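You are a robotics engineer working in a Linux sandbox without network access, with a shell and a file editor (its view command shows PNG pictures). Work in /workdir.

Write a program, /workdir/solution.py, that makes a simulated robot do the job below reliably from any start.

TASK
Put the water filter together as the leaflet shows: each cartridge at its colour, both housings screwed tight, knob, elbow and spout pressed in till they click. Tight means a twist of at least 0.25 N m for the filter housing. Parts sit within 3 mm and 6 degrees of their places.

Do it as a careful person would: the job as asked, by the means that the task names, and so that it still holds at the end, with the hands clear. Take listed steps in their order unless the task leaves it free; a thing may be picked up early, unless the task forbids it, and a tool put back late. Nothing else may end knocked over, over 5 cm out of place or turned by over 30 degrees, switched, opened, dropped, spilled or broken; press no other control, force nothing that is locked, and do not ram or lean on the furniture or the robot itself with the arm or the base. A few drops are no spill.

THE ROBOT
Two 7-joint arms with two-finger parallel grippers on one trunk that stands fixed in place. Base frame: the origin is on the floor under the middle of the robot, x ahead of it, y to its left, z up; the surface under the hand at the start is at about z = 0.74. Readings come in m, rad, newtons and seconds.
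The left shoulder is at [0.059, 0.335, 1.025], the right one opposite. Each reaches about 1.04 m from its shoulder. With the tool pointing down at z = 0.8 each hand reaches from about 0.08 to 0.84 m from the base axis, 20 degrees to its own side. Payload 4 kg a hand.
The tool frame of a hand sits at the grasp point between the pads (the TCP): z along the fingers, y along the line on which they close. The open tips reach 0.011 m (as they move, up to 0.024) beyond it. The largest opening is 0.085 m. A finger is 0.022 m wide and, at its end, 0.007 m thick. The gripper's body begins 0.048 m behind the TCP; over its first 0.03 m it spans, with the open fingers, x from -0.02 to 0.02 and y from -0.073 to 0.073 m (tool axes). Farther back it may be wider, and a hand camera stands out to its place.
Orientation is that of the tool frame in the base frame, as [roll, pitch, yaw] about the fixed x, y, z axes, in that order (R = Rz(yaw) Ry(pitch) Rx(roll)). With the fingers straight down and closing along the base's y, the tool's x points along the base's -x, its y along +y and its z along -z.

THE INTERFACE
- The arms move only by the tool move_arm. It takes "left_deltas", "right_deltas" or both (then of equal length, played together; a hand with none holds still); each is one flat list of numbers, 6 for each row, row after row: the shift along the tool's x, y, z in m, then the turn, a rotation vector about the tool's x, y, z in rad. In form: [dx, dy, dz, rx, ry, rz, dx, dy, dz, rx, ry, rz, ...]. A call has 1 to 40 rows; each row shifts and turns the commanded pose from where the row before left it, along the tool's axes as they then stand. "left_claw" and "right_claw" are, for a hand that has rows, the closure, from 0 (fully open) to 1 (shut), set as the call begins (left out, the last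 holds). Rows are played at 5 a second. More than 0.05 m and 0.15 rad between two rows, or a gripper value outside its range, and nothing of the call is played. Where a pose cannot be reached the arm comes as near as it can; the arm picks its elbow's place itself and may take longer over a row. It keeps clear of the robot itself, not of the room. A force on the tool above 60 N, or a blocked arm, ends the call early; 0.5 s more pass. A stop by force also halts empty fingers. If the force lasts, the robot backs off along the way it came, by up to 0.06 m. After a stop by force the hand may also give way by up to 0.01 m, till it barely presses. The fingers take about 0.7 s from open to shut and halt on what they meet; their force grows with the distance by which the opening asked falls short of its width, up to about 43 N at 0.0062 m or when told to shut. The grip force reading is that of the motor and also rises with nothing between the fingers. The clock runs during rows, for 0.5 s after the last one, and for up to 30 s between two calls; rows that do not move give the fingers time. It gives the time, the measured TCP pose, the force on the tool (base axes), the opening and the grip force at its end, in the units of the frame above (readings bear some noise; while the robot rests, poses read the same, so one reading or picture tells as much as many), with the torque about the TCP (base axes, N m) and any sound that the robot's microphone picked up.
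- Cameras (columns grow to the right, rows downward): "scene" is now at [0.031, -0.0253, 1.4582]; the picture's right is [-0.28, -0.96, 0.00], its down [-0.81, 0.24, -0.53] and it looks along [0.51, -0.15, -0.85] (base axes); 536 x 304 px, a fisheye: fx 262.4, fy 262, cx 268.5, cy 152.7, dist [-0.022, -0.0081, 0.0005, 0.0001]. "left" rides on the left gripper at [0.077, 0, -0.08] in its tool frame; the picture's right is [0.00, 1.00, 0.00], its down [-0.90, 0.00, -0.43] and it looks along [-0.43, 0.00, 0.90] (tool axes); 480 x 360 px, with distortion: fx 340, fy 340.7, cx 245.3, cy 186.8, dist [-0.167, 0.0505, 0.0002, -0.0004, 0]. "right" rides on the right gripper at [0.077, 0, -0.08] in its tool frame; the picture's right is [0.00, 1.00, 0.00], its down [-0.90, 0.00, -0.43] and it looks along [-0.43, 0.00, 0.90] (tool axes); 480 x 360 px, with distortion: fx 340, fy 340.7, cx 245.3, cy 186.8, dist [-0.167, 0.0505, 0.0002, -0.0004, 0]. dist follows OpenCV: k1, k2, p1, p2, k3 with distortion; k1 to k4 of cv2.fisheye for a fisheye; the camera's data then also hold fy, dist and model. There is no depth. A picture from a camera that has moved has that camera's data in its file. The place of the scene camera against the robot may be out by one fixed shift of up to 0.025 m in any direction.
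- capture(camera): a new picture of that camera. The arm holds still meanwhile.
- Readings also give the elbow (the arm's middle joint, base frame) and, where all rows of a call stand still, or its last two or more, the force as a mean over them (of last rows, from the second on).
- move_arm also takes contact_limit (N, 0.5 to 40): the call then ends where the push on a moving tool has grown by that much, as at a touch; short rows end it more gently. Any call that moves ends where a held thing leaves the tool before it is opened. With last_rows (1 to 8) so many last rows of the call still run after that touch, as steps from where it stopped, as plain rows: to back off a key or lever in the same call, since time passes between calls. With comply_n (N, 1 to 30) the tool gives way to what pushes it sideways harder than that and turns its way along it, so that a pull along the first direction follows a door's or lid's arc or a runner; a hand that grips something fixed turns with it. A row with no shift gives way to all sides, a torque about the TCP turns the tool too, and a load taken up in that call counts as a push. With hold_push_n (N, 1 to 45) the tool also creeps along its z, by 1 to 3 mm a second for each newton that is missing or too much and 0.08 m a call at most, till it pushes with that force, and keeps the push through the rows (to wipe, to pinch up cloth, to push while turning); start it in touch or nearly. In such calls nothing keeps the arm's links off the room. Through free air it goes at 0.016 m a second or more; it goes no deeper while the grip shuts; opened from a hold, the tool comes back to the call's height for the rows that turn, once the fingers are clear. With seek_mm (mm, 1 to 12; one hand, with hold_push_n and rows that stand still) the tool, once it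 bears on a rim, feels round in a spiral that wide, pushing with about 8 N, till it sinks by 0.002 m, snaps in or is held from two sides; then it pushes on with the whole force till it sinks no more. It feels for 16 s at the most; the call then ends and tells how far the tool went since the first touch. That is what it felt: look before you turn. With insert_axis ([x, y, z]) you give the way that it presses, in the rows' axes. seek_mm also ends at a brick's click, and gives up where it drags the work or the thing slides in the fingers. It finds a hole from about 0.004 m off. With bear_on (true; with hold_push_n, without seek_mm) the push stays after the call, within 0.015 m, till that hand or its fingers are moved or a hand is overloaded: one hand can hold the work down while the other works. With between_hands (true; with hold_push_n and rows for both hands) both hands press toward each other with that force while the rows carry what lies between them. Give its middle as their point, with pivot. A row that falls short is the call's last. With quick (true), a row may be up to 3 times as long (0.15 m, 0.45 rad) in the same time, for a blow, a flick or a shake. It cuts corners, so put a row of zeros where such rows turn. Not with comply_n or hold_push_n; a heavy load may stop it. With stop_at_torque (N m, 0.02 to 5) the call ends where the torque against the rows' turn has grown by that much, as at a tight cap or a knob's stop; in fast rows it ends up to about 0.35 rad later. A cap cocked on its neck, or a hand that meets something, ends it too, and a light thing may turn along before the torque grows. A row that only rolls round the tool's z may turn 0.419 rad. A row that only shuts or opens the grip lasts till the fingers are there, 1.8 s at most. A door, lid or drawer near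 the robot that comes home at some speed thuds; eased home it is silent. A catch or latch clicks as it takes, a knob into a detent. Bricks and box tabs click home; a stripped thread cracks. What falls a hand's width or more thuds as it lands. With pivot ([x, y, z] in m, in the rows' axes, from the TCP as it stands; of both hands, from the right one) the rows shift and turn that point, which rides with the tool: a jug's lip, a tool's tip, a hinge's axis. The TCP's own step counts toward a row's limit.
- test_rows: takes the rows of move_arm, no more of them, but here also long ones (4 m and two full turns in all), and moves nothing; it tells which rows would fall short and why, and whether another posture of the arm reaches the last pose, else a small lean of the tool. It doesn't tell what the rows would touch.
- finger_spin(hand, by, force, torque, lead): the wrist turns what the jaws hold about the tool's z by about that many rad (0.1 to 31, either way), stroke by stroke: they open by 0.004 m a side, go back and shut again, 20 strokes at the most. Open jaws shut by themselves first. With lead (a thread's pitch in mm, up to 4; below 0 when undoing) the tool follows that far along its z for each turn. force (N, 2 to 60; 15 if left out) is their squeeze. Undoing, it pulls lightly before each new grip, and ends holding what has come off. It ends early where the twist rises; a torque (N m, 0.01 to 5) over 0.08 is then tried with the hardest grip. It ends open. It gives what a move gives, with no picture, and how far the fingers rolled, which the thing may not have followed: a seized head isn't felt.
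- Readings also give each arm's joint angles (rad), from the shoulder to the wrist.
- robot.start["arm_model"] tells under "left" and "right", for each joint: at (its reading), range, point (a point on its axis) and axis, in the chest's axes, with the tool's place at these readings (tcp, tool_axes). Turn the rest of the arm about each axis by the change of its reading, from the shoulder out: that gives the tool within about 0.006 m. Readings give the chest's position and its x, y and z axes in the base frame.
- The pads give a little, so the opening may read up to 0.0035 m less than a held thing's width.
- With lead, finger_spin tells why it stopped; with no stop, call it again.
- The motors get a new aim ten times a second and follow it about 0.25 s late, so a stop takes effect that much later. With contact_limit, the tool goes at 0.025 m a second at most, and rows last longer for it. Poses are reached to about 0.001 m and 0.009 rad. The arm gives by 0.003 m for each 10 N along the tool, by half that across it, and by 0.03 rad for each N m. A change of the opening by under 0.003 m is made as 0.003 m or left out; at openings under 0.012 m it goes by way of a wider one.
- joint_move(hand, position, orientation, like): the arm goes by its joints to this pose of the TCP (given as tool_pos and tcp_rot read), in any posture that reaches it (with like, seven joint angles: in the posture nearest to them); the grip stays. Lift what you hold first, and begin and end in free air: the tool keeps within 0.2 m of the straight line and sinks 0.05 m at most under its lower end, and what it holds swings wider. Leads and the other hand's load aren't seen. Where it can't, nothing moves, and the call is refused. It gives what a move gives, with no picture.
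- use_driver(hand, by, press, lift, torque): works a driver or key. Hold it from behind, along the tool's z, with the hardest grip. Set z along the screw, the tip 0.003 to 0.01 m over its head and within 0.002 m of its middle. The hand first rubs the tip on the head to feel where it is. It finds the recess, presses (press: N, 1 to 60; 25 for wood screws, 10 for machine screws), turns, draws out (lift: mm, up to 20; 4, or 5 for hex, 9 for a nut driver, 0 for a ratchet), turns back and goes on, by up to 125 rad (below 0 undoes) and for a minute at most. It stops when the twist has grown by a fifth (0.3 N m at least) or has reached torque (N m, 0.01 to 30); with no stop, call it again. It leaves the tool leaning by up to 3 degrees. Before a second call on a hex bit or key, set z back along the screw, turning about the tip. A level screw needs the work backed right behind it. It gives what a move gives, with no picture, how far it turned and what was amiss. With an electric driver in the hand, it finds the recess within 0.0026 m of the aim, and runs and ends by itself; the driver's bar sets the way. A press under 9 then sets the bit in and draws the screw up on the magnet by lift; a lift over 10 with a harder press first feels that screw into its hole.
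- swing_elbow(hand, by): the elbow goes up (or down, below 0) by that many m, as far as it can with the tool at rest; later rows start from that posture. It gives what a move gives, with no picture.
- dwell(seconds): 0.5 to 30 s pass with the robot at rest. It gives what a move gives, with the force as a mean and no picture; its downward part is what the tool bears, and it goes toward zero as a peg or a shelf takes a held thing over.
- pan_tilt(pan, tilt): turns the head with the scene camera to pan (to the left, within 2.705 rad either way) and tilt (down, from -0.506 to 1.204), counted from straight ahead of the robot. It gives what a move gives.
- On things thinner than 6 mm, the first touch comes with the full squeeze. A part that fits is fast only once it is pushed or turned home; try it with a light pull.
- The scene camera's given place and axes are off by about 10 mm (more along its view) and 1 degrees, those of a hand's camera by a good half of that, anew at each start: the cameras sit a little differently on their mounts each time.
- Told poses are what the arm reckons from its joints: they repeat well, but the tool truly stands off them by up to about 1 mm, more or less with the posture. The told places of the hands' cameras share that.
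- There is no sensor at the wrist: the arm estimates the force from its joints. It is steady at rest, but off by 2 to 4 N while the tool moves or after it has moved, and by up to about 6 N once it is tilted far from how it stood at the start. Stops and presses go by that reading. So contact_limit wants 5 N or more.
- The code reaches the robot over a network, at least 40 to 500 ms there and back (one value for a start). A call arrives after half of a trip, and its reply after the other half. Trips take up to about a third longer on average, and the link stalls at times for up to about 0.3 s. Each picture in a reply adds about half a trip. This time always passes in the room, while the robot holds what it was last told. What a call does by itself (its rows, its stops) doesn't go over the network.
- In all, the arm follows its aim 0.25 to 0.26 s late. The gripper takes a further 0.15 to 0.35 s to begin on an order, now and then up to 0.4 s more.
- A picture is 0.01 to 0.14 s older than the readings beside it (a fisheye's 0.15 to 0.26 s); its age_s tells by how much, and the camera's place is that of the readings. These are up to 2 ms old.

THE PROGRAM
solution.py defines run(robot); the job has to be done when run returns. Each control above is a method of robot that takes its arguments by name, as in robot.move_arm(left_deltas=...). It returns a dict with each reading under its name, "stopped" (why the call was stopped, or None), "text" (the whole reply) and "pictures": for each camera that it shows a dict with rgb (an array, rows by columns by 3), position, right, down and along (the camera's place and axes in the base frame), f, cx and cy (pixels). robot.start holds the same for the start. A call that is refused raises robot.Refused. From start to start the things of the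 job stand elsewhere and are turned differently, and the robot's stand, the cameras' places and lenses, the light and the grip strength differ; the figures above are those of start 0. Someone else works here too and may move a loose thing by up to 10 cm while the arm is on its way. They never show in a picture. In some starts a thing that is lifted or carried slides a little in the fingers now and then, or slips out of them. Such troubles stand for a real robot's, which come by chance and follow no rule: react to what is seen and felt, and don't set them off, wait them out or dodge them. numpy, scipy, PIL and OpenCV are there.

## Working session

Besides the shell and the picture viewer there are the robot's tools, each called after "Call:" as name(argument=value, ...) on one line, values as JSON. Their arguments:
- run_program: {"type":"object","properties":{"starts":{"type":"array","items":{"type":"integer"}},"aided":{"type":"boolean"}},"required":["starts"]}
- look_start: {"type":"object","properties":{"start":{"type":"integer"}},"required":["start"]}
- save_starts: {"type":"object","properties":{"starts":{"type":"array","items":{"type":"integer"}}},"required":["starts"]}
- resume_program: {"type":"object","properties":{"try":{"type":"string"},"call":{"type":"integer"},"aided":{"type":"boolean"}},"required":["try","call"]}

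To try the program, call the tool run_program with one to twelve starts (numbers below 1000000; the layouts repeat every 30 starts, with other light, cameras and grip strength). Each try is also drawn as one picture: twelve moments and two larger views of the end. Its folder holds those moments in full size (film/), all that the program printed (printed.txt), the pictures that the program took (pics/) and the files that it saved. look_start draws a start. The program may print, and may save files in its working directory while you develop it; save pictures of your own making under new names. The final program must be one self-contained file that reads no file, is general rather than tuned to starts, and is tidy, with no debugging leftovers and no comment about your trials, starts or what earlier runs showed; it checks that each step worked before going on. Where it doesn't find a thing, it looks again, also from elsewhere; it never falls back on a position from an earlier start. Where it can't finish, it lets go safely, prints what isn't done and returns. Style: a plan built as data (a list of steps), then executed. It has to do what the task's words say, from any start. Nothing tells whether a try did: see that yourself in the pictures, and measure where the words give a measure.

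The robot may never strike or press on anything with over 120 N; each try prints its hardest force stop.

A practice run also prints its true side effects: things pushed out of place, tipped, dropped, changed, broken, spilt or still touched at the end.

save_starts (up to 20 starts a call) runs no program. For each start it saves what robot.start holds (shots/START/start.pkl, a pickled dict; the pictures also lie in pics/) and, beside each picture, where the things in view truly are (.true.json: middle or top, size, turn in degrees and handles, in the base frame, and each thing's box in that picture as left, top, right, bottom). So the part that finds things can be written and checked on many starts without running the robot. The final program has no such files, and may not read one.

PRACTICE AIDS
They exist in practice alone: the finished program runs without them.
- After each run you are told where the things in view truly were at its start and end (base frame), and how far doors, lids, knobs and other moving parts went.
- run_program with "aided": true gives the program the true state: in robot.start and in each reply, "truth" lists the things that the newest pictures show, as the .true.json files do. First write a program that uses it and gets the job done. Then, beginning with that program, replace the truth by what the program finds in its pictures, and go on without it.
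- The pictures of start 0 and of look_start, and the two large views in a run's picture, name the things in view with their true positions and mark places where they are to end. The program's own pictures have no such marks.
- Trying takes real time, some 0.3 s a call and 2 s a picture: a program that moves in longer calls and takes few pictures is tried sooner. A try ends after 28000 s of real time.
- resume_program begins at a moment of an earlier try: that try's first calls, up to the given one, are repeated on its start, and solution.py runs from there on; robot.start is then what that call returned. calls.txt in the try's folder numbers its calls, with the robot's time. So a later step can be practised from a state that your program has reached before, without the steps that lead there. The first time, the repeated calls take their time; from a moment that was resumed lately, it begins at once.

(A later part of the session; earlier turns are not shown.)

```bash
cd /workdir; cat src/00_head.py src/10_geometry.py src/20_solids.py src/30_things.py
```

```text
"""Assembles the water filter as its leaflet shows."""
from functools import cached_property
from itertools import compress, product

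import cv2
import numpy as np
from scipy.spatial.transform import Rotation

# ---------------------------------------------------------------- geometry

UP = np.array([0.0, 0.0, 1.0])


def unit(v):
    v = np.asarray(v, float)
    return v / np.maximum(np.linalg.norm(v, axis=-1, keepdims=True), 1e-12)


def rotation(vec):
    """Rotation matrices of rotation vectors, of any leading shape."""
    vec = np.asarray(vec, float)
    return Rotation.from_rotvec(vec.reshape(-1, 3)).as_matrix().reshape(vec.shape[:-1] + (3, 3))


def about(axis, angle):
    """Rotations about one axis, given as 0, 1 or 2."""
    return rotation(np.asarray(angle, float)[..., None] * np.eye(3)[axis])


def pose(R=None, p=(0.0, 0.0, 0.0)):
    R = np.eye(3) if R is None else np.asarray(R, float)
    p = np.asarray(p, float)
    T = np.zeros(np.broadcast_shapes(R.shape[:-2], p.shape[:-1]) + (4, 4))
    T[..., :3, :3], T[..., :3, 3], T[..., 3, 3] = R, p, 1.0
    return T


def inverse(T):
    R = np.swapaxes(T[..., :3, :3], -1, -2)
    return pose(R, -(R @ T[..., :3, 3:])[..., 0])


def apply(T, points):
    """Points (n, 3) carried by a pose or by a stack of poses."""
    return np.asarray(points, float) @ np.swapaxes(T[..., :3, :3], -1, -2) + T[..., None, :3, 3]


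def place(T, point):
    return T[..., :3, :3] @ np.asarray(point, float) + T[..., :3, 3]


def shifted(T, shift):
    """The pose moved along the base's axes."""
    return pose(T[..., :3, :3], T[..., :3, 3] + shift)


def backed(T, distance):
    """The pose drawn back along its own z."""
    return shifted(T, -distance * T[..., :3, 2])


def nudged(T, step, centre=(0.0, 0.0, 0.0)):
    """The pose after a shift and a turn (six numbers, own axes) about its own point centre."""
    step = np.asarray(step, float)
    R = rotation(step[..., 3:])
    return T @ pose(R, step[..., :3] + centre - R @ np.asarray(centre, float))


def difference(A, B, centre=(0.0, 0.0, 0.0)):
    """The step that nudges pose A to pose B."""
    D = inverse(A) @ B
    return np.r_[place(D, centre) - centre, Rotation.from_matrix(D[:3, :3]).as_rotvec()]


def frame(z, x=None):
    """Axes with this z, and with x as near to the given one as may be."""
    z = unit(z)
    x = np.eye(3)[np.argmin(np.abs(z), axis=-1)] if x is None else np.asarray(x, float)
    x = unit(x - z * np.sum(x * z, axis=-1, keepdims=True))
    return np.stack([x, np.cross(z, x), np.broadcast_to(z, x.shape)], axis=-1)


def angle_between(a, b):
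    return np.arccos(np.clip(np.sum(unit(a) * unit(b), axis=-1), -1.0, 1.0))


def wrapped(angle):
    return (angle + np.pi) % (2 * np.pi) - np.pi


def spread_out(points, most):
    """The numbers of so many points that lie far from each other."""
    out, gaps = [], np.linalg.norm(points - points.mean(axis=0), axis=1)
    while len(out) < min(most, len(points)):
        out.append(gaps.argmax())
        gaps = np.minimum(gaps if len(out) > 1 else np.inf, np.linalg.norm(points - points[out[-1]], axis=1))
    return out


def mm(*values):
    return np.array(values, float) / 1000.0


# ---------------------------------------------------------------- shapes

BLUE, ORANGE, RED, DARK, WHITE, PLEATS, STEEL, GLASS, WOOD, MAT, BLACK, CLOTH, TABLE, BORDER = range(14)
RIMS, LIMBS = 1, 2


def rod(a, b, radius, colour, bore=0.0, edges=RIMS | LIMBS):
    """A cylinder from a to b, in mm; edges tells which of its edges are sharp enough to fit."""
    a, b = mm(*a), mm(*b)
    size = np.r_[mm(radius, bore), np.linalg.norm(b - a) / 2]
    return [(pose(frame(b - a), (a + b) / 2), size, False, colour, edges)]


def post(x, y, low, high, radius, colour, **more):
    return rod((x, y, low), (x, y, high), radius, colour, **more)


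def block(low, high, colour, edges=RIMS, T=np.eye(4)):
    """A box between two corners, in mm."""
    low, high = mm(*low), mm(*high)
    return [(T @ pose(p=(low + high) / 2), np.abs(high - low) / 2, True, colour, edges)]


def bend(centre, u, v, radius, angles, thickness, colour):
    """A round tube bent along a circle in the plane of u and v, in mm."""
    half = 0.6 * radius * abs(angles[1] - angles[0])
    u, v, out = np.array(u), np.array(v), []
    for a in angles:
        p = centre + radius * (np.cos(a) * u + np.sin(a) * v)
        t = half * (np.cos(a) * v - np.sin(a) * u)
        out += rod(p - t, p + t, thickness / 2, colour, edges=LIMBS)
    return out


class Solids:
    """Cylinders (radius, bore, half length) and boxes (half sizes), each with a pose and a colour."""

    def __init__(self, items):
        self.items = list(items)
        self.T, self.size, self.box, self.colour, self.edges = (np.array(c) for c in zip(*self.items))
        self.half = np.where(self.box[:, None], self.size, self.size[:, [0, 0, 2]])
        self.extent = np.einsum("kij,kj->ki", np.abs(self.T[:, :3, :3]), self.half)

    def at(self, T):
        return [(T @ item[0], *item[1:]) for item in self.items]

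    def along(self, a, b, radius):
        """The solids that may come within this radius of the line from a to b."""
        offset, line = self.T[:, :3, 3] - a, b - a
        gap = offset - np.clip(offset @ line / (line @ line), 0, 1)[:, None] * line
        return list(compress(self.items, np.linalg.norm(gap, axis=1) < radius + np.linalg.norm(self.half, axis=1)))

    def local(self, points):
        R = self.T[:, :3, :3]
        turned = points @ R.transpose(1, 0, 2).reshape(3, -1)
        return turned.reshape(points.shape[:-1] + (len(R), 3)) - np.einsum("kji,kj->ki", R, self.T[:, :3, 3])

    def distance(self, points, within=0.1):
        """Signed distance from each point to the nearest solid, as far as it is within the given range."""
        flat = points.reshape(-1, 3).T.astype(np.float32)
        out = np.full(flat.shape[1], within, np.float32)
        for T, size, box, extent in zip(self.T.astype(np.float32), self.size, self.box, self.extent + within):
            offset = flat - T[:3, 3:]
            near = np.flatnonzero(np.all(np.abs(offset) < extent[:, None], axis=0))
            if not len(near):
                continue
            x, y, z = T[:3, :3].T @ offset[:, near]
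            if box:
                gaps = [np.abs(x) - size[0], np.abs(y) - size[1], np.abs(z) - size[2]]
            else:
                radius = np.hypot(x, y)
                gaps = [np.maximum(radius - size[0], (size[1] or -1.0) - radius), np.abs(z) - size[2]]
            outside = np.sqrt(sum(np.maximum(g, 0.0) ** 2 for g in gaps))
            out[near] = np.minimum(out[near], outside + np.minimum(np.max(gaps, axis=0), 0.0))
        return out.reshape(points.shape[:-1])

    def cast(self, eye, rays, shrink=0.0):
        """Distance along each unit ray to the first opaque solid, and that solid's colour."""
        o = self.local(eye)
        d = self.local(eye + rays) - o
        d = np.where(np.abs(d) < 1e-9, 1e-9, d)
        half = self.size - shrink
        a, b = (-half - o) / d, (half - o) / d
        near, far = np.minimum(a, b), np.maximum(a, b)
        slope = d[..., 0] ** 2 + d[..., 1] ** 2
        middle = -(o[:, 0] * d[..., 0] + o[:, 1] * d[..., 1]) / slope
        miss = o[:, 0] ** 2 + o[:, 1] ** 2 - middle ** 2 * slope
        chord = np.sqrt(np.maximum(half[:, 0] ** 2 - miss, 0.0) / slope)
        bore = np.where(self.size[:, 1] > 0, self.size[:, 1] + shrink, 0.0)
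        hollow = np.sqrt(np.maximum(bore ** 2 - miss, 0.0) / slope)
        enter = np.maximum(near[..., 2], middle - chord)
        enter = np.where(np.abs(enter - middle) < hollow, middle + hollow, enter)
        enter = np.where(self.box, near.max(axis=-1), enter)
        leave = np.where(self.box, far.min(axis=-1), np.minimum(far[..., 2], middle + chord))
        hit = (enter < leave) & (enter > 0) & (half[:, 2] > 0) & (self.colour != GLASS)
        enter = np.where(hit, enter, np.inf)
        first = enter.argmin(axis=-1)
        depth = enter[np.arange(len(rays)), first]
        return depth, np.where(np.isfinite(depth), self.colour[first], TABLE)

    def outline(self, eye, spacing):
        """Points, tangents and solid numbers along the edges that may show from the eye."""
        out = []

        def line(a, b):
            n = int(np.clip(np.linalg.norm(b - a) / spacing, 1, 40))
            return a + (np.arange(n)[:, None] + 0.5) / n * (b - a), np.tile(unit(b - a), (n, 1))

        def circle(radius, z):
            a = np.linspace(0, 2 * np.pi, int(max(2 * np.pi * radius / spacing, 10)), endpoint=False)
            return (np.c_[radius * np.cos(a), radius * np.sin(a), np.full(len(a), z)],
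                    np.c_[-np.sin(a), np.cos(a), 0 * a])

        for k, ((T, size, box, _, edges), e) in enumerate(zip(self.items, self.local(eye))):
            curves = []
            if box and edges:
                for axis, s, t in product(range(3), (-1, 1), (-1, 1)):
                    if size[axis] > spacing and (size[2] > 0.001 or np.roll([1, s, t], axis)[2] > 0):
                        curves.append(line(size * np.roll([-1, s, t], axis), size * np.roll([1, s, t], axis)))
            if not box and edges & RIMS:
                curves += [circle(r, z) for r in size[:2] if r > 0 for z in (-size[2], size[2])]
            if not box and edges & LIMBS and np.hypot(*e[:2]) > 1.05 * size[0]:
                for side in (-1, 1):
                    a = np.arctan2(e[1], e[0]) + side * np.arccos(size[0] / np.hypot(*e[:2]))
                    foot = size[0] * np.array([np.cos(a), np.sin(a), 0.0])
                    curves.append(line(foot - size[2] * UP, foot + size[2] * UP))
            out += [(apply(T, p), t @ T[:3, :3].T, np.full(len(p), k)) for p, t in curves]
        return (np.concatenate(c) for c in zip(*out))

    def contour(self, eyes):
        """A few points on the borders that the cylinders show to each of the eyes (n, 3)."""
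        out, quarters = [], np.array([-0.75, -0.25, 0.25, 0.75])
        for (T, (radius, _, half), box, _, edges), e in zip(self.items, self.local(eyes).transpose(1, 2, 0)):
            wide = np.arccos(np.minimum(radius / np.hypot(e[0], e[1]), 1.0))[:, None]
            near, spots = half * np.sign(e[2])[:, None], []
            if edges & LIMBS and half > 0.005:
                spots += [(side * wide, half * (quarters if half > 0.008 else 0 * near)) for side in (-1, 1)]
            if edges & RIMS and radius > 0.007 and not box:
                spots += [(np.arange(8) * np.pi / 4, near), (wide * quarters, -near)]
            for turn, z in spots:
                a, z = np.broadcast_arrays(np.arctan2(e[1], e[0])[:, None] + turn, z)
                out.append(apply(T, np.stack([radius * np.cos(a), radius * np.sin(a), z], axis=-1)))
        return np.concatenate(out, axis=1)

    def balls(self, spacing=0.007):
        """Balls that fill the solids from inside, as rows of x, y, z, radius and colour."""
        out = []
        for (T, size, box, colour, _), half in zip(self.items, self.half):
            radius = half.min() if box or not size[1] else min(size[2], (size[0] - size[1]) / 2)
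            gap, half = max(spacing, radius), half - radius
            x, y, z = (np.linspace(-h, h, int(np.ceil(2 * h / gap - 0.2)) + 1) for h in half)
            turns = np.linspace(0, 2 * np.pi, int(2 * np.pi * half[0] / gap) + 1, endpoint=False)
            across = product(x, y) if box else zip(half[0] * np.cos(turns), half[0] * np.sin(turns))
            out += [np.r_[place(T, (*p, h)), radius, colour] for p in across for h in z]
        return np.array(out)

    def rims(self, radius=0.002):
        """Small balls in the corners of the thick cylinders, which the others leave empty."""
        out = [np.r_[place(T, (np.cos(a), np.sin(a), z) * (half - radius)), radius, colour]
               for (T, size, box, colour, _), half in zip(self.items, self.half)
               if not box and not size[1] and half.min() > 0.008 for z in (-1, 1) for a in np.arange(14) * np.pi / 7]
        return np.reshape(out, (-1, 5))


def carried(T, balls):
    return np.c_[apply(T, balls[:, :3]), balls[:, 3:]]


# ---------------------------------------------------------------- the gripper

FULL_OPENING = 0.0852


def fingertip(width):
    """How far the tips reach beyond the TCP at this opening."""
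    return np.sqrt(0.0575 ** 2 - (width / 2 - 0.0057) ** 2) - 0.0328


def pads(width):
    inner, tip, out = 500 * width, 1000 * fingertip(width), []
    for side in (-1, 1):
        a, b = side * inner, side * (inner + 6.5)
        out += block((-11, a, tip - 37.4), (11, b, tip - 5.7), BLACK)
        out += block((-5.3, a, tip - 11.4), (5.3, b, tip), BLACK)
        out += [item for x in (-5.3, 5.3) for item in rod((x, a, tip - 5.7), (x, b, tip - 5.7), 5.7, BLACK)]
    return out


def hand_body(width):
    """All of the hand behind its pads: the fingers' links, the palm, the cameras and the wrist."""
    inner, tip = 500 * width, 1000 * fingertip(width)
    swing = 0.8 * (1 - width / FULL_OPENING)
    knuckle = 30.6 + 31.7 * np.cos(swing - 0.12), -83.5 + 31.7 * np.sin(swing - 0.12)
    out = []
    for side in (-1, 1):
        out += block((-7.5, side * (inner + 3), tip - 42), (7.5, side * (inner + 15), tip - 6), BLACK, 0)
        out += rod((0, side * (inner + 8), tip - 41), (0, side * (inner + 31), tip - 52), 9, BLACK, edges=0)
        out += rod((0, side * (inner + 24), tip - 44), (0, side * knuckle[0], knuckle[1] - 8), 9, BLACK, edges=0)
        for x in (-13, 13):
            out += rod((x, side * (inner + 7.5), tip - 38), (x, side * 13.2, -77.5), 7, BLACK, edges=0)
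    out += block((-20, -42, -105), (20, 42, -62), BLACK, 0) + post(0, 0, -190, -78, 42, BLACK, edges=0)
    out += post(0, 0, -355, -125, 48, BLACK, edges=0) + block((30, -48, -172), (82, 48, -140), BLACK, 0)
    out += block((-55, -20, -130), (-33, 20, -92), BLACK, 0) + rod((35, 0, -125), (78, 0, -102), 9, BLACK, edges=0)
    return out + block((-14, -21, -34), (14, 21, -3), BLACK, 0, pose(about(1, -0.445), mm(77, 0, -80)))


def hand_balls(width):
    tips = [(x, side * (500 * width + 3.3), 1000 * fingertip(width) - back, 3.3, 1000 * BLACK)
            for side, x, back in product((-1, 1), (-7.7, 0, 7.7), (3.3, 10, 17, 25, 33))]
    return np.r_[mm(*tips), Solids(hand_body(width)).balls()]
```

```bash
cd /workdir; cat src/35_kinds.py src/40_arm.py src/60_motion.py
```

```text
# ---------------------------------------------------------------- the things (mm, z = 0 at each one's foot)

class Kind:
    """The shape of a thing, and the coloured balls that it is looked for by.

    A round thing looks the same however it is turned about its own z; a flat one can only stand upright.
    """

    def __init__(self, name, solids, tints=(), marks=None, round=True, flat=False, stem=0):
        self.name, self.shape, self.round, self.flat = name, Solids(solids), round, flat
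        self.balls = self.shape.balls(0.04 if flat else 0.007)
        centres, extent = self.shape.T[:, :3, 3], self.shape.extent
        self.middle = ((centres - extent).min(axis=0) + (centres + extent).max(axis=0)) / 2
        probes = Solids(marks).balls(0.022 if flat else 0.012) if marks else self.balls[np.isin(self.balls[:, 4], tints)]
        self.probes = probes if flat else probes[spread_out(probes[:, :3], 18)]
        self.heart = self.probes[:, :3].mean(axis=0)
        self.stem = stem / 1000
        self.balls = np.r_[self.balls, self.shape.rims()]
        self.bearing = self.balls[self.balls[:, 2] > self.stem]
        self.drawn = not self.shape.box.all()


def lines(points, radius, colour):
    return [item for a, b in zip(points, points[1:]) for item in rod(a, b, radius, colour)]


def oblong(x, y, z):
    return [(x, y, z), (-x, y, z), (-x, -y, z), (x, -y, z), (x, y, z)]


TABLE_HEIGHT = 0.74
BOSSES = {"pleated": (-45, 12), "resin": (45, 12)}
STANDS = (190, -115), (185, -35)
INLET, OUTLET, VALVE = (-105, 12), (105, 20), (105, -28)
DECK, BOARD_TOP = 44, 12

BASE = Kind("filter base",
            block((-125, -50, BOARD_TOP), (125, 50, DECK), WHITE, 0)
            + block((19, -43, DECK - 14), (71, -25, DECK + 0.2), ORANGE)
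            + [item for x, y in BOSSES.values() for item in post(x, y, DECK, 56, 21, DARK)
               + post(x, y, 56, 76, 4.75, DARK, edges=LIMBS)]
            + post(*INLET, DECK, 60, 10.8, BLUE) + post(*OUTLET, DECK, 60, 11, STEEL)
            + post(*VALVE, DECK, 50, 9, STEEL) + post(*VALVE, 50, 63, 3.5, STEEL, edges=LIMBS),
            marks=[item for x, y in BOSSES.values() for item in post(x, y, 28, 68, 18, DARK)]
            + post(*INLET, 43, 61, 8, BLUE) + rod((22, -34, DECK), (68, -34, DECK), 3, ORANGE)
            + lines([(-45, -34, DECK), (-105, -30, DECK)], 6, WHITE), round=False, flat=True)
BOARD = Kind("parts board",
             block((-300, -160, 0), (300, 120, 11), WOOD, 0) + block((-300, -160, 11), (300, 120, 11.5), MAT)
             + [block((x - 13.3, y - 13.3, 11), (x + 13.3, y + 13.3, 28), WOOD)[0] for x, y in STANDS]
             + [block((x - 28.4, -115.8, 11), (x + 28.4, -104.2, 19), WOOD)[0] for x in (-255, -170)], (WOOD,),
             round=False, flat=True)
LEAFLET_FACE = pose(about(0, -np.pi / 6))
LEAFLET = Kind("leaflet", block((-211, 0, 0), (211, 55, 305), WHITE, 0, LEAFLET_FACE)
               + block((-211, 110, 0), (211, 197, 200), WHITE, 0),
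               marks=Solids(lines([(-201, 0, 276), (-201, 0, 12), (201, 0, 12), (201, 0, 276)], 0.3, BLACK)
                            + lines([(-121, 0, 276), (-121, 0, 12)], 0.3, BLACK)
                            + lines([(-40, 0, 276), (-40, 0, 12)], 0.3, BLACK)
                            + lines([(-201, 0, 144), (80, 0, 144), (80, 0, 12)], 0.3, BLACK)
                            + lines([(-140, 0, 130), (-132, 0, 130), (-136, 0, 136)], 3, BLUE)
                            + lines([(-5, 0, 65), (37, 0, 63)], 2, BLUE)
                            + lines([(146, 0, 55), (160, 0, 55)], 2, ORANGE)).at(LEAFLET_FACE), round=False, flat=True)
TRAY = Kind("tray", block((-107, -142, 0), (107, 142, 28), WOOD, 0) + block((-115, -150, 28), (115, 150, 29.5), WOOD)
            + block((-85, -110, 30), (85, 110, 120), CLOTH, 0),
            marks=lines(oblong(105, 135, 28), 1, WOOD) + lines(oblong(126, 161, 28), 1, TABLE)
            + lines(oblong(15, 15, 50), 10, CLOTH), round=False, flat=True)
SEAL = Kind("sealing ring", post(0, 0, 0, 4, 25.75, RED, bore=21.6), (RED,))
PLEATED = Kind("pleated cartridge",
               post(0, 0, 0, 79, 16.8, PLEATS, edges=LIMBS) + post(0, 0, 79, 82, 17, WHITE)
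               + post(0, 0, 82, 92, 4.7, WHITE),
               marks=post(0, 0, 5, 70, 12, PLEATS) + post(0, 0, 76, 84, 14, WHITE) + post(0, 0, 84, 92, 4, WHITE))
RESIN = Kind("resin cartridge", post(0, 0, 0, 82, 16.7, ORANGE) + post(0, 0, 82, 92, 4.6, ORANGE), (ORANGE,))
CENTRER = Kind("centring ring", post(0, 0, 0, 7, 20.9, DARK, bore=5), (DARK,))
HOUSING = Kind("filter housing",
               post(0, 0, 0, 23.5, 26.3, BLUE, bore=22) + post(0, 0, 23.5, 111, 24.4, GLASS), (BLUE,))
KNOB = Kind("valve knob", post(0, 0, 0, 18, 12.4, BLUE), (BLUE,))
ELBOW = Kind("inlet elbow",
             post(0, 0, 0, 14, 4.6, BLUE) + post(0, 0, 14, 28.5, 8.6, BLUE) + post(0, 0, 28.5, 42.5, 7.3, BLUE)
             + rod((0, 0, 36.8), (-24.5, 0, 36.8), 4.7, BLUE), (BLUE,), round=False, stem=14)
SPOUT = Kind("swan neck spout",
             post(0, 0, 0, 14, 4.6, STEEL) + post(0, 0, 14, 28.5, 8.7, STEEL)
             + post(0, 0, 28.5, 98.5, 3.9, STEEL, edges=LIMBS) + post(48, 0, 87, 98.5, 3.9, STEEL)
             + bend((24, 0, 98.5), (-1, 0, 0), (0, 0, 1), 24, (np.arange(8) + 0.5) * np.pi / 8, 7.8, STEEL),
             (STEEL,), round=False, stem=14)


# ---------------------------------------------------------------- the arms' kinematics

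class Arm:
    """Kinematics of one arm: a ball shoulder, an elbow and a ball wrist, with small offsets."""

    def __init__(self, model, chest):
        self.low, self.high = np.array(model["range"]).T
        self.points, self.axes = apply(chest, model["point"]), unit(model["axis"]) @ chest[:3, :3].T
        x, _, z = model["tool_axes"]
        self.tool = chest @ pose(frame(z, x), model["tcp"])
        links = self.links(-np.array(model["at"]))
        self.points = np.array([place(T, p) for T, p in zip(links, self.points)])
        self.axes = np.array([T[:3, :3] @ a for T, a in zip(links, self.axes)])
        self.tool = links[-1] @ self.tool
        self.signs = np.sign(self.axes[np.arange(7), [2, 1, 2, 1, 2, 1, 2]])
        self.shoulder = np.r_[self.points[0, :2], self.points[1, 2]]
        self.upper, self.fore = np.diff(self.points[[1, 3, 5], 2])
        self.hand = self.tool[2, 3] - self.points[5, 2]

    def links(self, q):
        """How each link is displaced from the model's posture at the joint angles q."""
        T, out = np.eye(4), []
        for i in range(7):
            R = rotation(q[..., i, None] * self.axes[i])
            T = T @ pose(R, self.points[i] - R @ self.points[i])
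            out.append(T)
        return out

    def forward(self, q):
        """Tool pose, elbow and wrist at the joint angles q."""
        links = self.links(np.asarray(q, float))
        return links[6] @ self.tool, place(links[3], self.points[3]), place(links[5], self.points[5])

    def sketch(self, T, swivel=0.0):
        """Joint angles, elbow, wrist and spare reach for tool poses, the offsets left out."""
        wrist = T[..., :3, 3] - self.hand * T[..., :3, 2]
        line = wrist - self.shoulder
        span = np.linalg.norm(line, axis=-1)
        spare = self.upper + self.fore - span
        span = np.minimum(span, self.upper + self.fore - 1e-4)
        line = unit(line)
        across = unit(np.cross(UP, line))
        lift = np.cos(swivel) * np.cross(line, across) + np.sin(swivel) * across
        along = (self.upper ** 2 - self.fore ** 2 + span ** 2) / (2 * span)
        height = np.sqrt(np.maximum(self.upper ** 2 - along ** 2, 1e-8))
        elbow = self.shoulder + along[..., None] * line + height[..., None] * lift
        bend = angle_between(elbow - self.shoulder, wrist - elbow)
        upper = frame(elbow - self.shoulder, wrist - elbow)
        rest = np.swapaxes(upper @ about(1, bend), -1, -2) @ T[..., :3, :3] @ self.tool[:3, :3].T
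        q = np.stack([*self.ball(upper), bend, *self.ball(rest)], axis=-1) * self.signs
        return q, elbow, wrist, spare

    @staticmethod
    def ball(R):
        return (np.arctan2(R[..., 1, 2], R[..., 0, 2]), np.arccos(np.clip(R[..., 2, 2], -1, 1)),
                np.arctan2(R[..., 2, 1], -R[..., 2, 0]))

    @staticmethod
    def flipped(q, joint):
        """The same posture with the ball joint that begins at this joint turned the other way."""
        q = q.copy()
        q[..., [joint, joint + 2]] = wrapped(q[..., [joint, joint + 2]] + np.pi)
        q[..., joint + 1] *= -1
        return q

    def margin(self, q):
        """Distance to the nearest joint end, the elbow's stretch left out."""
        room = np.minimum(q - self.low, self.high - q)
        room[..., 3] = self.high[3] - q[..., 3]
        return room.min(axis=-1)

    def solve(self, T, q):
        """The joint angles near q that reach the pose T, or None."""
        q = np.array(q, float)
        for _ in range(25):
            links = self.links(q)
            tool = links[6] @ self.tool
            error = np.r_[T[:3, 3] - tool[:3, 3],
                          0.3 * Rotation.from_matrix(T[:3, :3] @ tool[:3, :3].T).as_rotvec()]
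            if np.abs(error).max() < 3e-4:
                return q
            axes = np.array([L[:3, :3] @ a for L, a in zip(links, self.axes)])
            levers = tool[:3, 3] - np.array([place(L, p) for L, p in zip(links, self.points)])
            J = np.vstack([np.cross(axes, levers).T, 0.3 * axes.T])
            step = J.T @ np.linalg.solve(J @ J.T + 1e-4 * np.eye(6), error)
            q = np.clip(q + step * min(1.0, 0.3 / np.abs(step).max()), self.low, self.high)
        return None



# ---------------------------------------------------------------- motion

SWIVELS = (0.0, 0.45, 0.9)
TRUNK = post(0, 0, 0, 1200, 200, BLACK) + post(0, 0, 1200, 1580, 130, BLACK)


class Mishap(Exception):
    """Something did not go as planned; the step has to be taken up anew."""


def tool_pose(reading, side):
    return pose(Rotation.from_euler("xyz", reading[side + "_tcp_rot"]).as_matrix(), reading[side + "_tool_pos"])


class Hand:
    """One arm with its gripper and camera."""

    def __init__(self, robot, side, readings):
        start = robot.start
        self.robot, self.side, self.readings = robot, side, readings
        self.arm = Arm(start["arm_model"][side], pose(np.transpose(start["chest axes"]), start["chest position"]))
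        self.outward = np.sign(self.arm.shoulder[1])
        self.camera = Camera(start["pictures"][side])
        self.mount = inverse(self.T) @ View(self.camera, start["pictures"][side]).told
        self.part = self.grip = None

    @property
    def T(self):
        return tool_pose(self.readings, self.side)

    @property
    def q(self):
        return np.array(self.readings[self.side + "_joint angles"])

    @property
    def width(self):
        return float(np.clip(self.readings[self.side + "_gripper_width"], 0.0, FULL_OPENING))

    def solids(self):
        """The hand and its arm, as something that hides things and stands in the other arm's way."""
        _, elbow, wrist = self.arm.forward(self.q)
        links = rod(1000 * self.arm.shoulder, 1000 * elbow, 55, BLACK) + rod(1000 * elbow, 1000 * wrist, 50, BLACK)
        return Solids(pads(self.width) + hand_body(self.width)).at(self.T) + links

    def balls(self, width=None):
        """Balls, in the tool's frame, that fill the hand and what it holds."""
        own = hand_balls(self.width if width is None else width)
        return own if self.part is None else np.r_[own, carried(self.grip, self.part.kind.balls)]

    # Planning.

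    def gaps(self, T, elbow, wrist, balls, obstacles):
        """The room round each of the hand's balls and along the arm, for a stack of postures."""
        along = np.array([0.0, 0.2, 0.4, 0.6, 0.8, 1.0])[:, None]
        links = elbow[..., None, :] + along * (wrist - elbow)[..., None, :]
        small = balls[:, 3] < 0.015
        return np.concatenate([obstacles.distance(apply(T, balls[small, :3]), 0.04) - balls[small, 3],
                               obstacles.distance(apply(T, balls[~small, :3])) - balls[~small, 3] - 0.003,
                               obstacles.distance(links) - 0.06], axis=-1)

    def rate(self, paths, balls, obstacles, room=0.0007, most=400):
        """A cost for each straight path of tool poses (n, k, 4, 4), and the joint angles to begin it with."""
        q, elbow, wrist, spare = (np.array(a) for a in zip(*(self.arm.sketch(paths, self.outward * swivel)
                                                             for swivel in SWIVELS)))
        margin = np.minimum(self.arm.margin(q), np.abs(q[..., 5]) - 0.1).min(axis=-1)
        spare, jump = spare.min(axis=-1), np.abs(np.diff(q, axis=-2, prepend=q[..., :1, :])).max(axis=(-1, -2))
        cost = (np.maximum(0.6 - margin, 0) + 15 * np.maximum(0.04 - spare, 0) + 0.1 * np.abs(jump)
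                + 0.04 * np.abs(q[..., 0, :] - self.q).max(axis=-1) + 0.1 * np.abs(np.array(SWIVELS) - 0.4)[:, None])
        cost[(margin < 0.15) | (spare < 0.008) | (jump > 1.2)] = np.inf
        pick = cost.argmin(axis=0), np.arange(len(paths))
        cost, q, elbow, wrist = cost[pick], q[pick][:, 0], elbow[pick], wrist[pick]
        usable = np.flatnonzero(np.isfinite(cost))
        for chunk in np.array_split(usable, len(usable) // most + 1):
            gaps = self.gaps(paths[chunk], elbow[chunk], wrist[chunk], balls, obstacles).min(axis=1)
            crowding = np.sum(np.maximum(1 - (gaps - room) / 0.007, 0) ** 2, axis=1)
            cost[chunk] += np.where(gaps.min(axis=1, initial=1.0) > room, 0.25 * np.sqrt(crowding), np.inf)
        return cost, q

    def route(self, goal, obstacles, chance):
        """Joint angles to pass on a free way to the goal, found by growing a tree from either end."""
        balls = self.balls()

        def room(q):
            return self.gaps(*self.arm.forward(q), balls, obstacles).min(axis=-1)

        def free(a, b):
            q = np.linspace(a, b, int(np.linalg.norm((b - a) * [6, 6, 5, 5, 3, 3, 1]) / 0.1) + 3)
            from_ends = np.linalg.norm(q[:, None] - ends, axis=2)
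            return np.all(room(q) > np.minimum(0.018, (end_room - 0.002 + 0.04 * from_ends).min(axis=1)))

        ends = np.array([self.q, goal])
        end_room = room(ends)
        trees = [[[q]] for q in ends]
        way = list(ends) if free(*ends) else None
        for turn in range(400):
            if way:
                break
            own, other = trees[turn % 2], trees[1 - turn % 2]
            stem = own[chance.integers(len(own)) if chance.random() < 0.5 else 0]
            aim = stem[-1] + chance.random() * (ends[1 - turn % 2] - stem[-1]) * chance.random()
            aim += chance.normal(size=7) * chance.uniform(0.05, 0.4) * [0.5, 0.5, 0.5, 0.7, 1, 1, 1]
            aim = np.clip(aim, self.arm.low + 0.15, self.arm.high - 0.15)
            if self.arm.sketch(self.arm.forward(aim)[0])[3] > 0.01 and free(stem[-1], aim):
                own.append(stem + [aim])
                nearest = min(other, key=lambda branch: np.linalg.norm(branch[-1] - aim))
                if free(aim, nearest[-1]):
                    way = (own[-1] + nearest[::-1])[::1 if turn % 2 == 0 else -1]
        if not way:
            raise Mishap(f"no free way for the {self.side} hand")
        for k in range(len(way) - 2, 0, -1):
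            if free(way[k - 1], way[k + 1]):
                del way[k]
        return way[1:]

    # Moving.

    def call(self, control, **arguments):
        reply = getattr(self.robot, control)(**arguments)
        self.readings.update(reply)
        if self.part:
            self.part.T = self.T @ self.grip
            if self.width < self.held_width - 0.004:
                raise Mishap(f"the {self.part.kind.name} slipped out of the fingers")
        return reply

    def swing(self, q, splits=4):
        """Goes straight through the joints' space, in legs that keep the tool near a straight line."""
        tools = self.arm.forward(np.linspace(self.q, q, 11))[0]
        track, T = tools[:, :3, 3], tools[-1]
        bow = np.linalg.norm(track - np.linspace(track[0], track[-1], 11), axis=1).max()
        if bow < 0.12 and track[:, 2].min() > min(track[0, 2], track[-1, 2]) - 0.03 or not splits:
            try:
                reply = self.call("joint_move", hand=self.side, position=T[:3, 3].tolist(), like=list(map(float, q)),
                                  orientation=Rotation.from_matrix(T[:3, :3]).as_euler("xyz").tolist())
            except self.robot.Refused:
                if splits:
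                    reply = None
                else:
                    reply = self.play(tools[1:], 0.03)
            if reply and reply["stopped"]:
                raise Mishap(f"the {self.side} arm was stopped: {reply['stopped']}")
            if reply:
                return
        self.swing((self.q + q) / 2, splits - 1)
        self.swing(q, splits - 1)

    def play(self, poses, step, **options):
        """Moves the tool through these poses along straight lines, in rows no longer than step."""
        rows, A = [], self.T
        for B in poses:
            shift, turn = np.split(difference(A, B), 2)
            n = int(max(np.linalg.norm(shift) / step, np.linalg.norm(turn) / 0.14)) + 1
            rows += [np.r_[shift @ rotation(turn * k / n) / n, turn / n] for k in range(n)]
            A = B
        for first in range(0, len(rows), 40):
            reply = self.call("move_arm", **{self.side + "_deltas": np.ravel(rows[first:first + 40]).tolist()}, **options)
            if reply["stopped"]:
                break
        return reply

    def slide(self, T, within=0.002, step=0.03):
        """Moves straight to a pose through free air, and makes up for what is missing."""
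        for _ in range(3):
            reply = self.play([T], step)
            if reply["stopped"]:
                raise Mishap(f"the {self.side} arm was stopped: {reply['stopped']}")
            error = np.linalg.norm(difference(self.T, T) * [1, 1, 1, 0.05, 0.05, 0.05])
            if error < within:
                return
        if error > 0.005:
            raise Mishap(f"the {self.side} hand fell short of its aim")

    def feel(self, T, step=0.004, force=8.0):
        """Moves straight towards a pose till something is touched; returns how far short of it that was."""
        self.play([T], step, contact_limit=force)
        return np.linalg.norm(self.T[:3, 3] - T[:3, 3])

    def jaws(self, width):
        closure = float(np.clip(1 - width / FULL_OPENING, 0, 1))
        return self.call("move_arm", **{self.side + "_deltas": [0.0] * 6, self.side + "_claw": closure})
```

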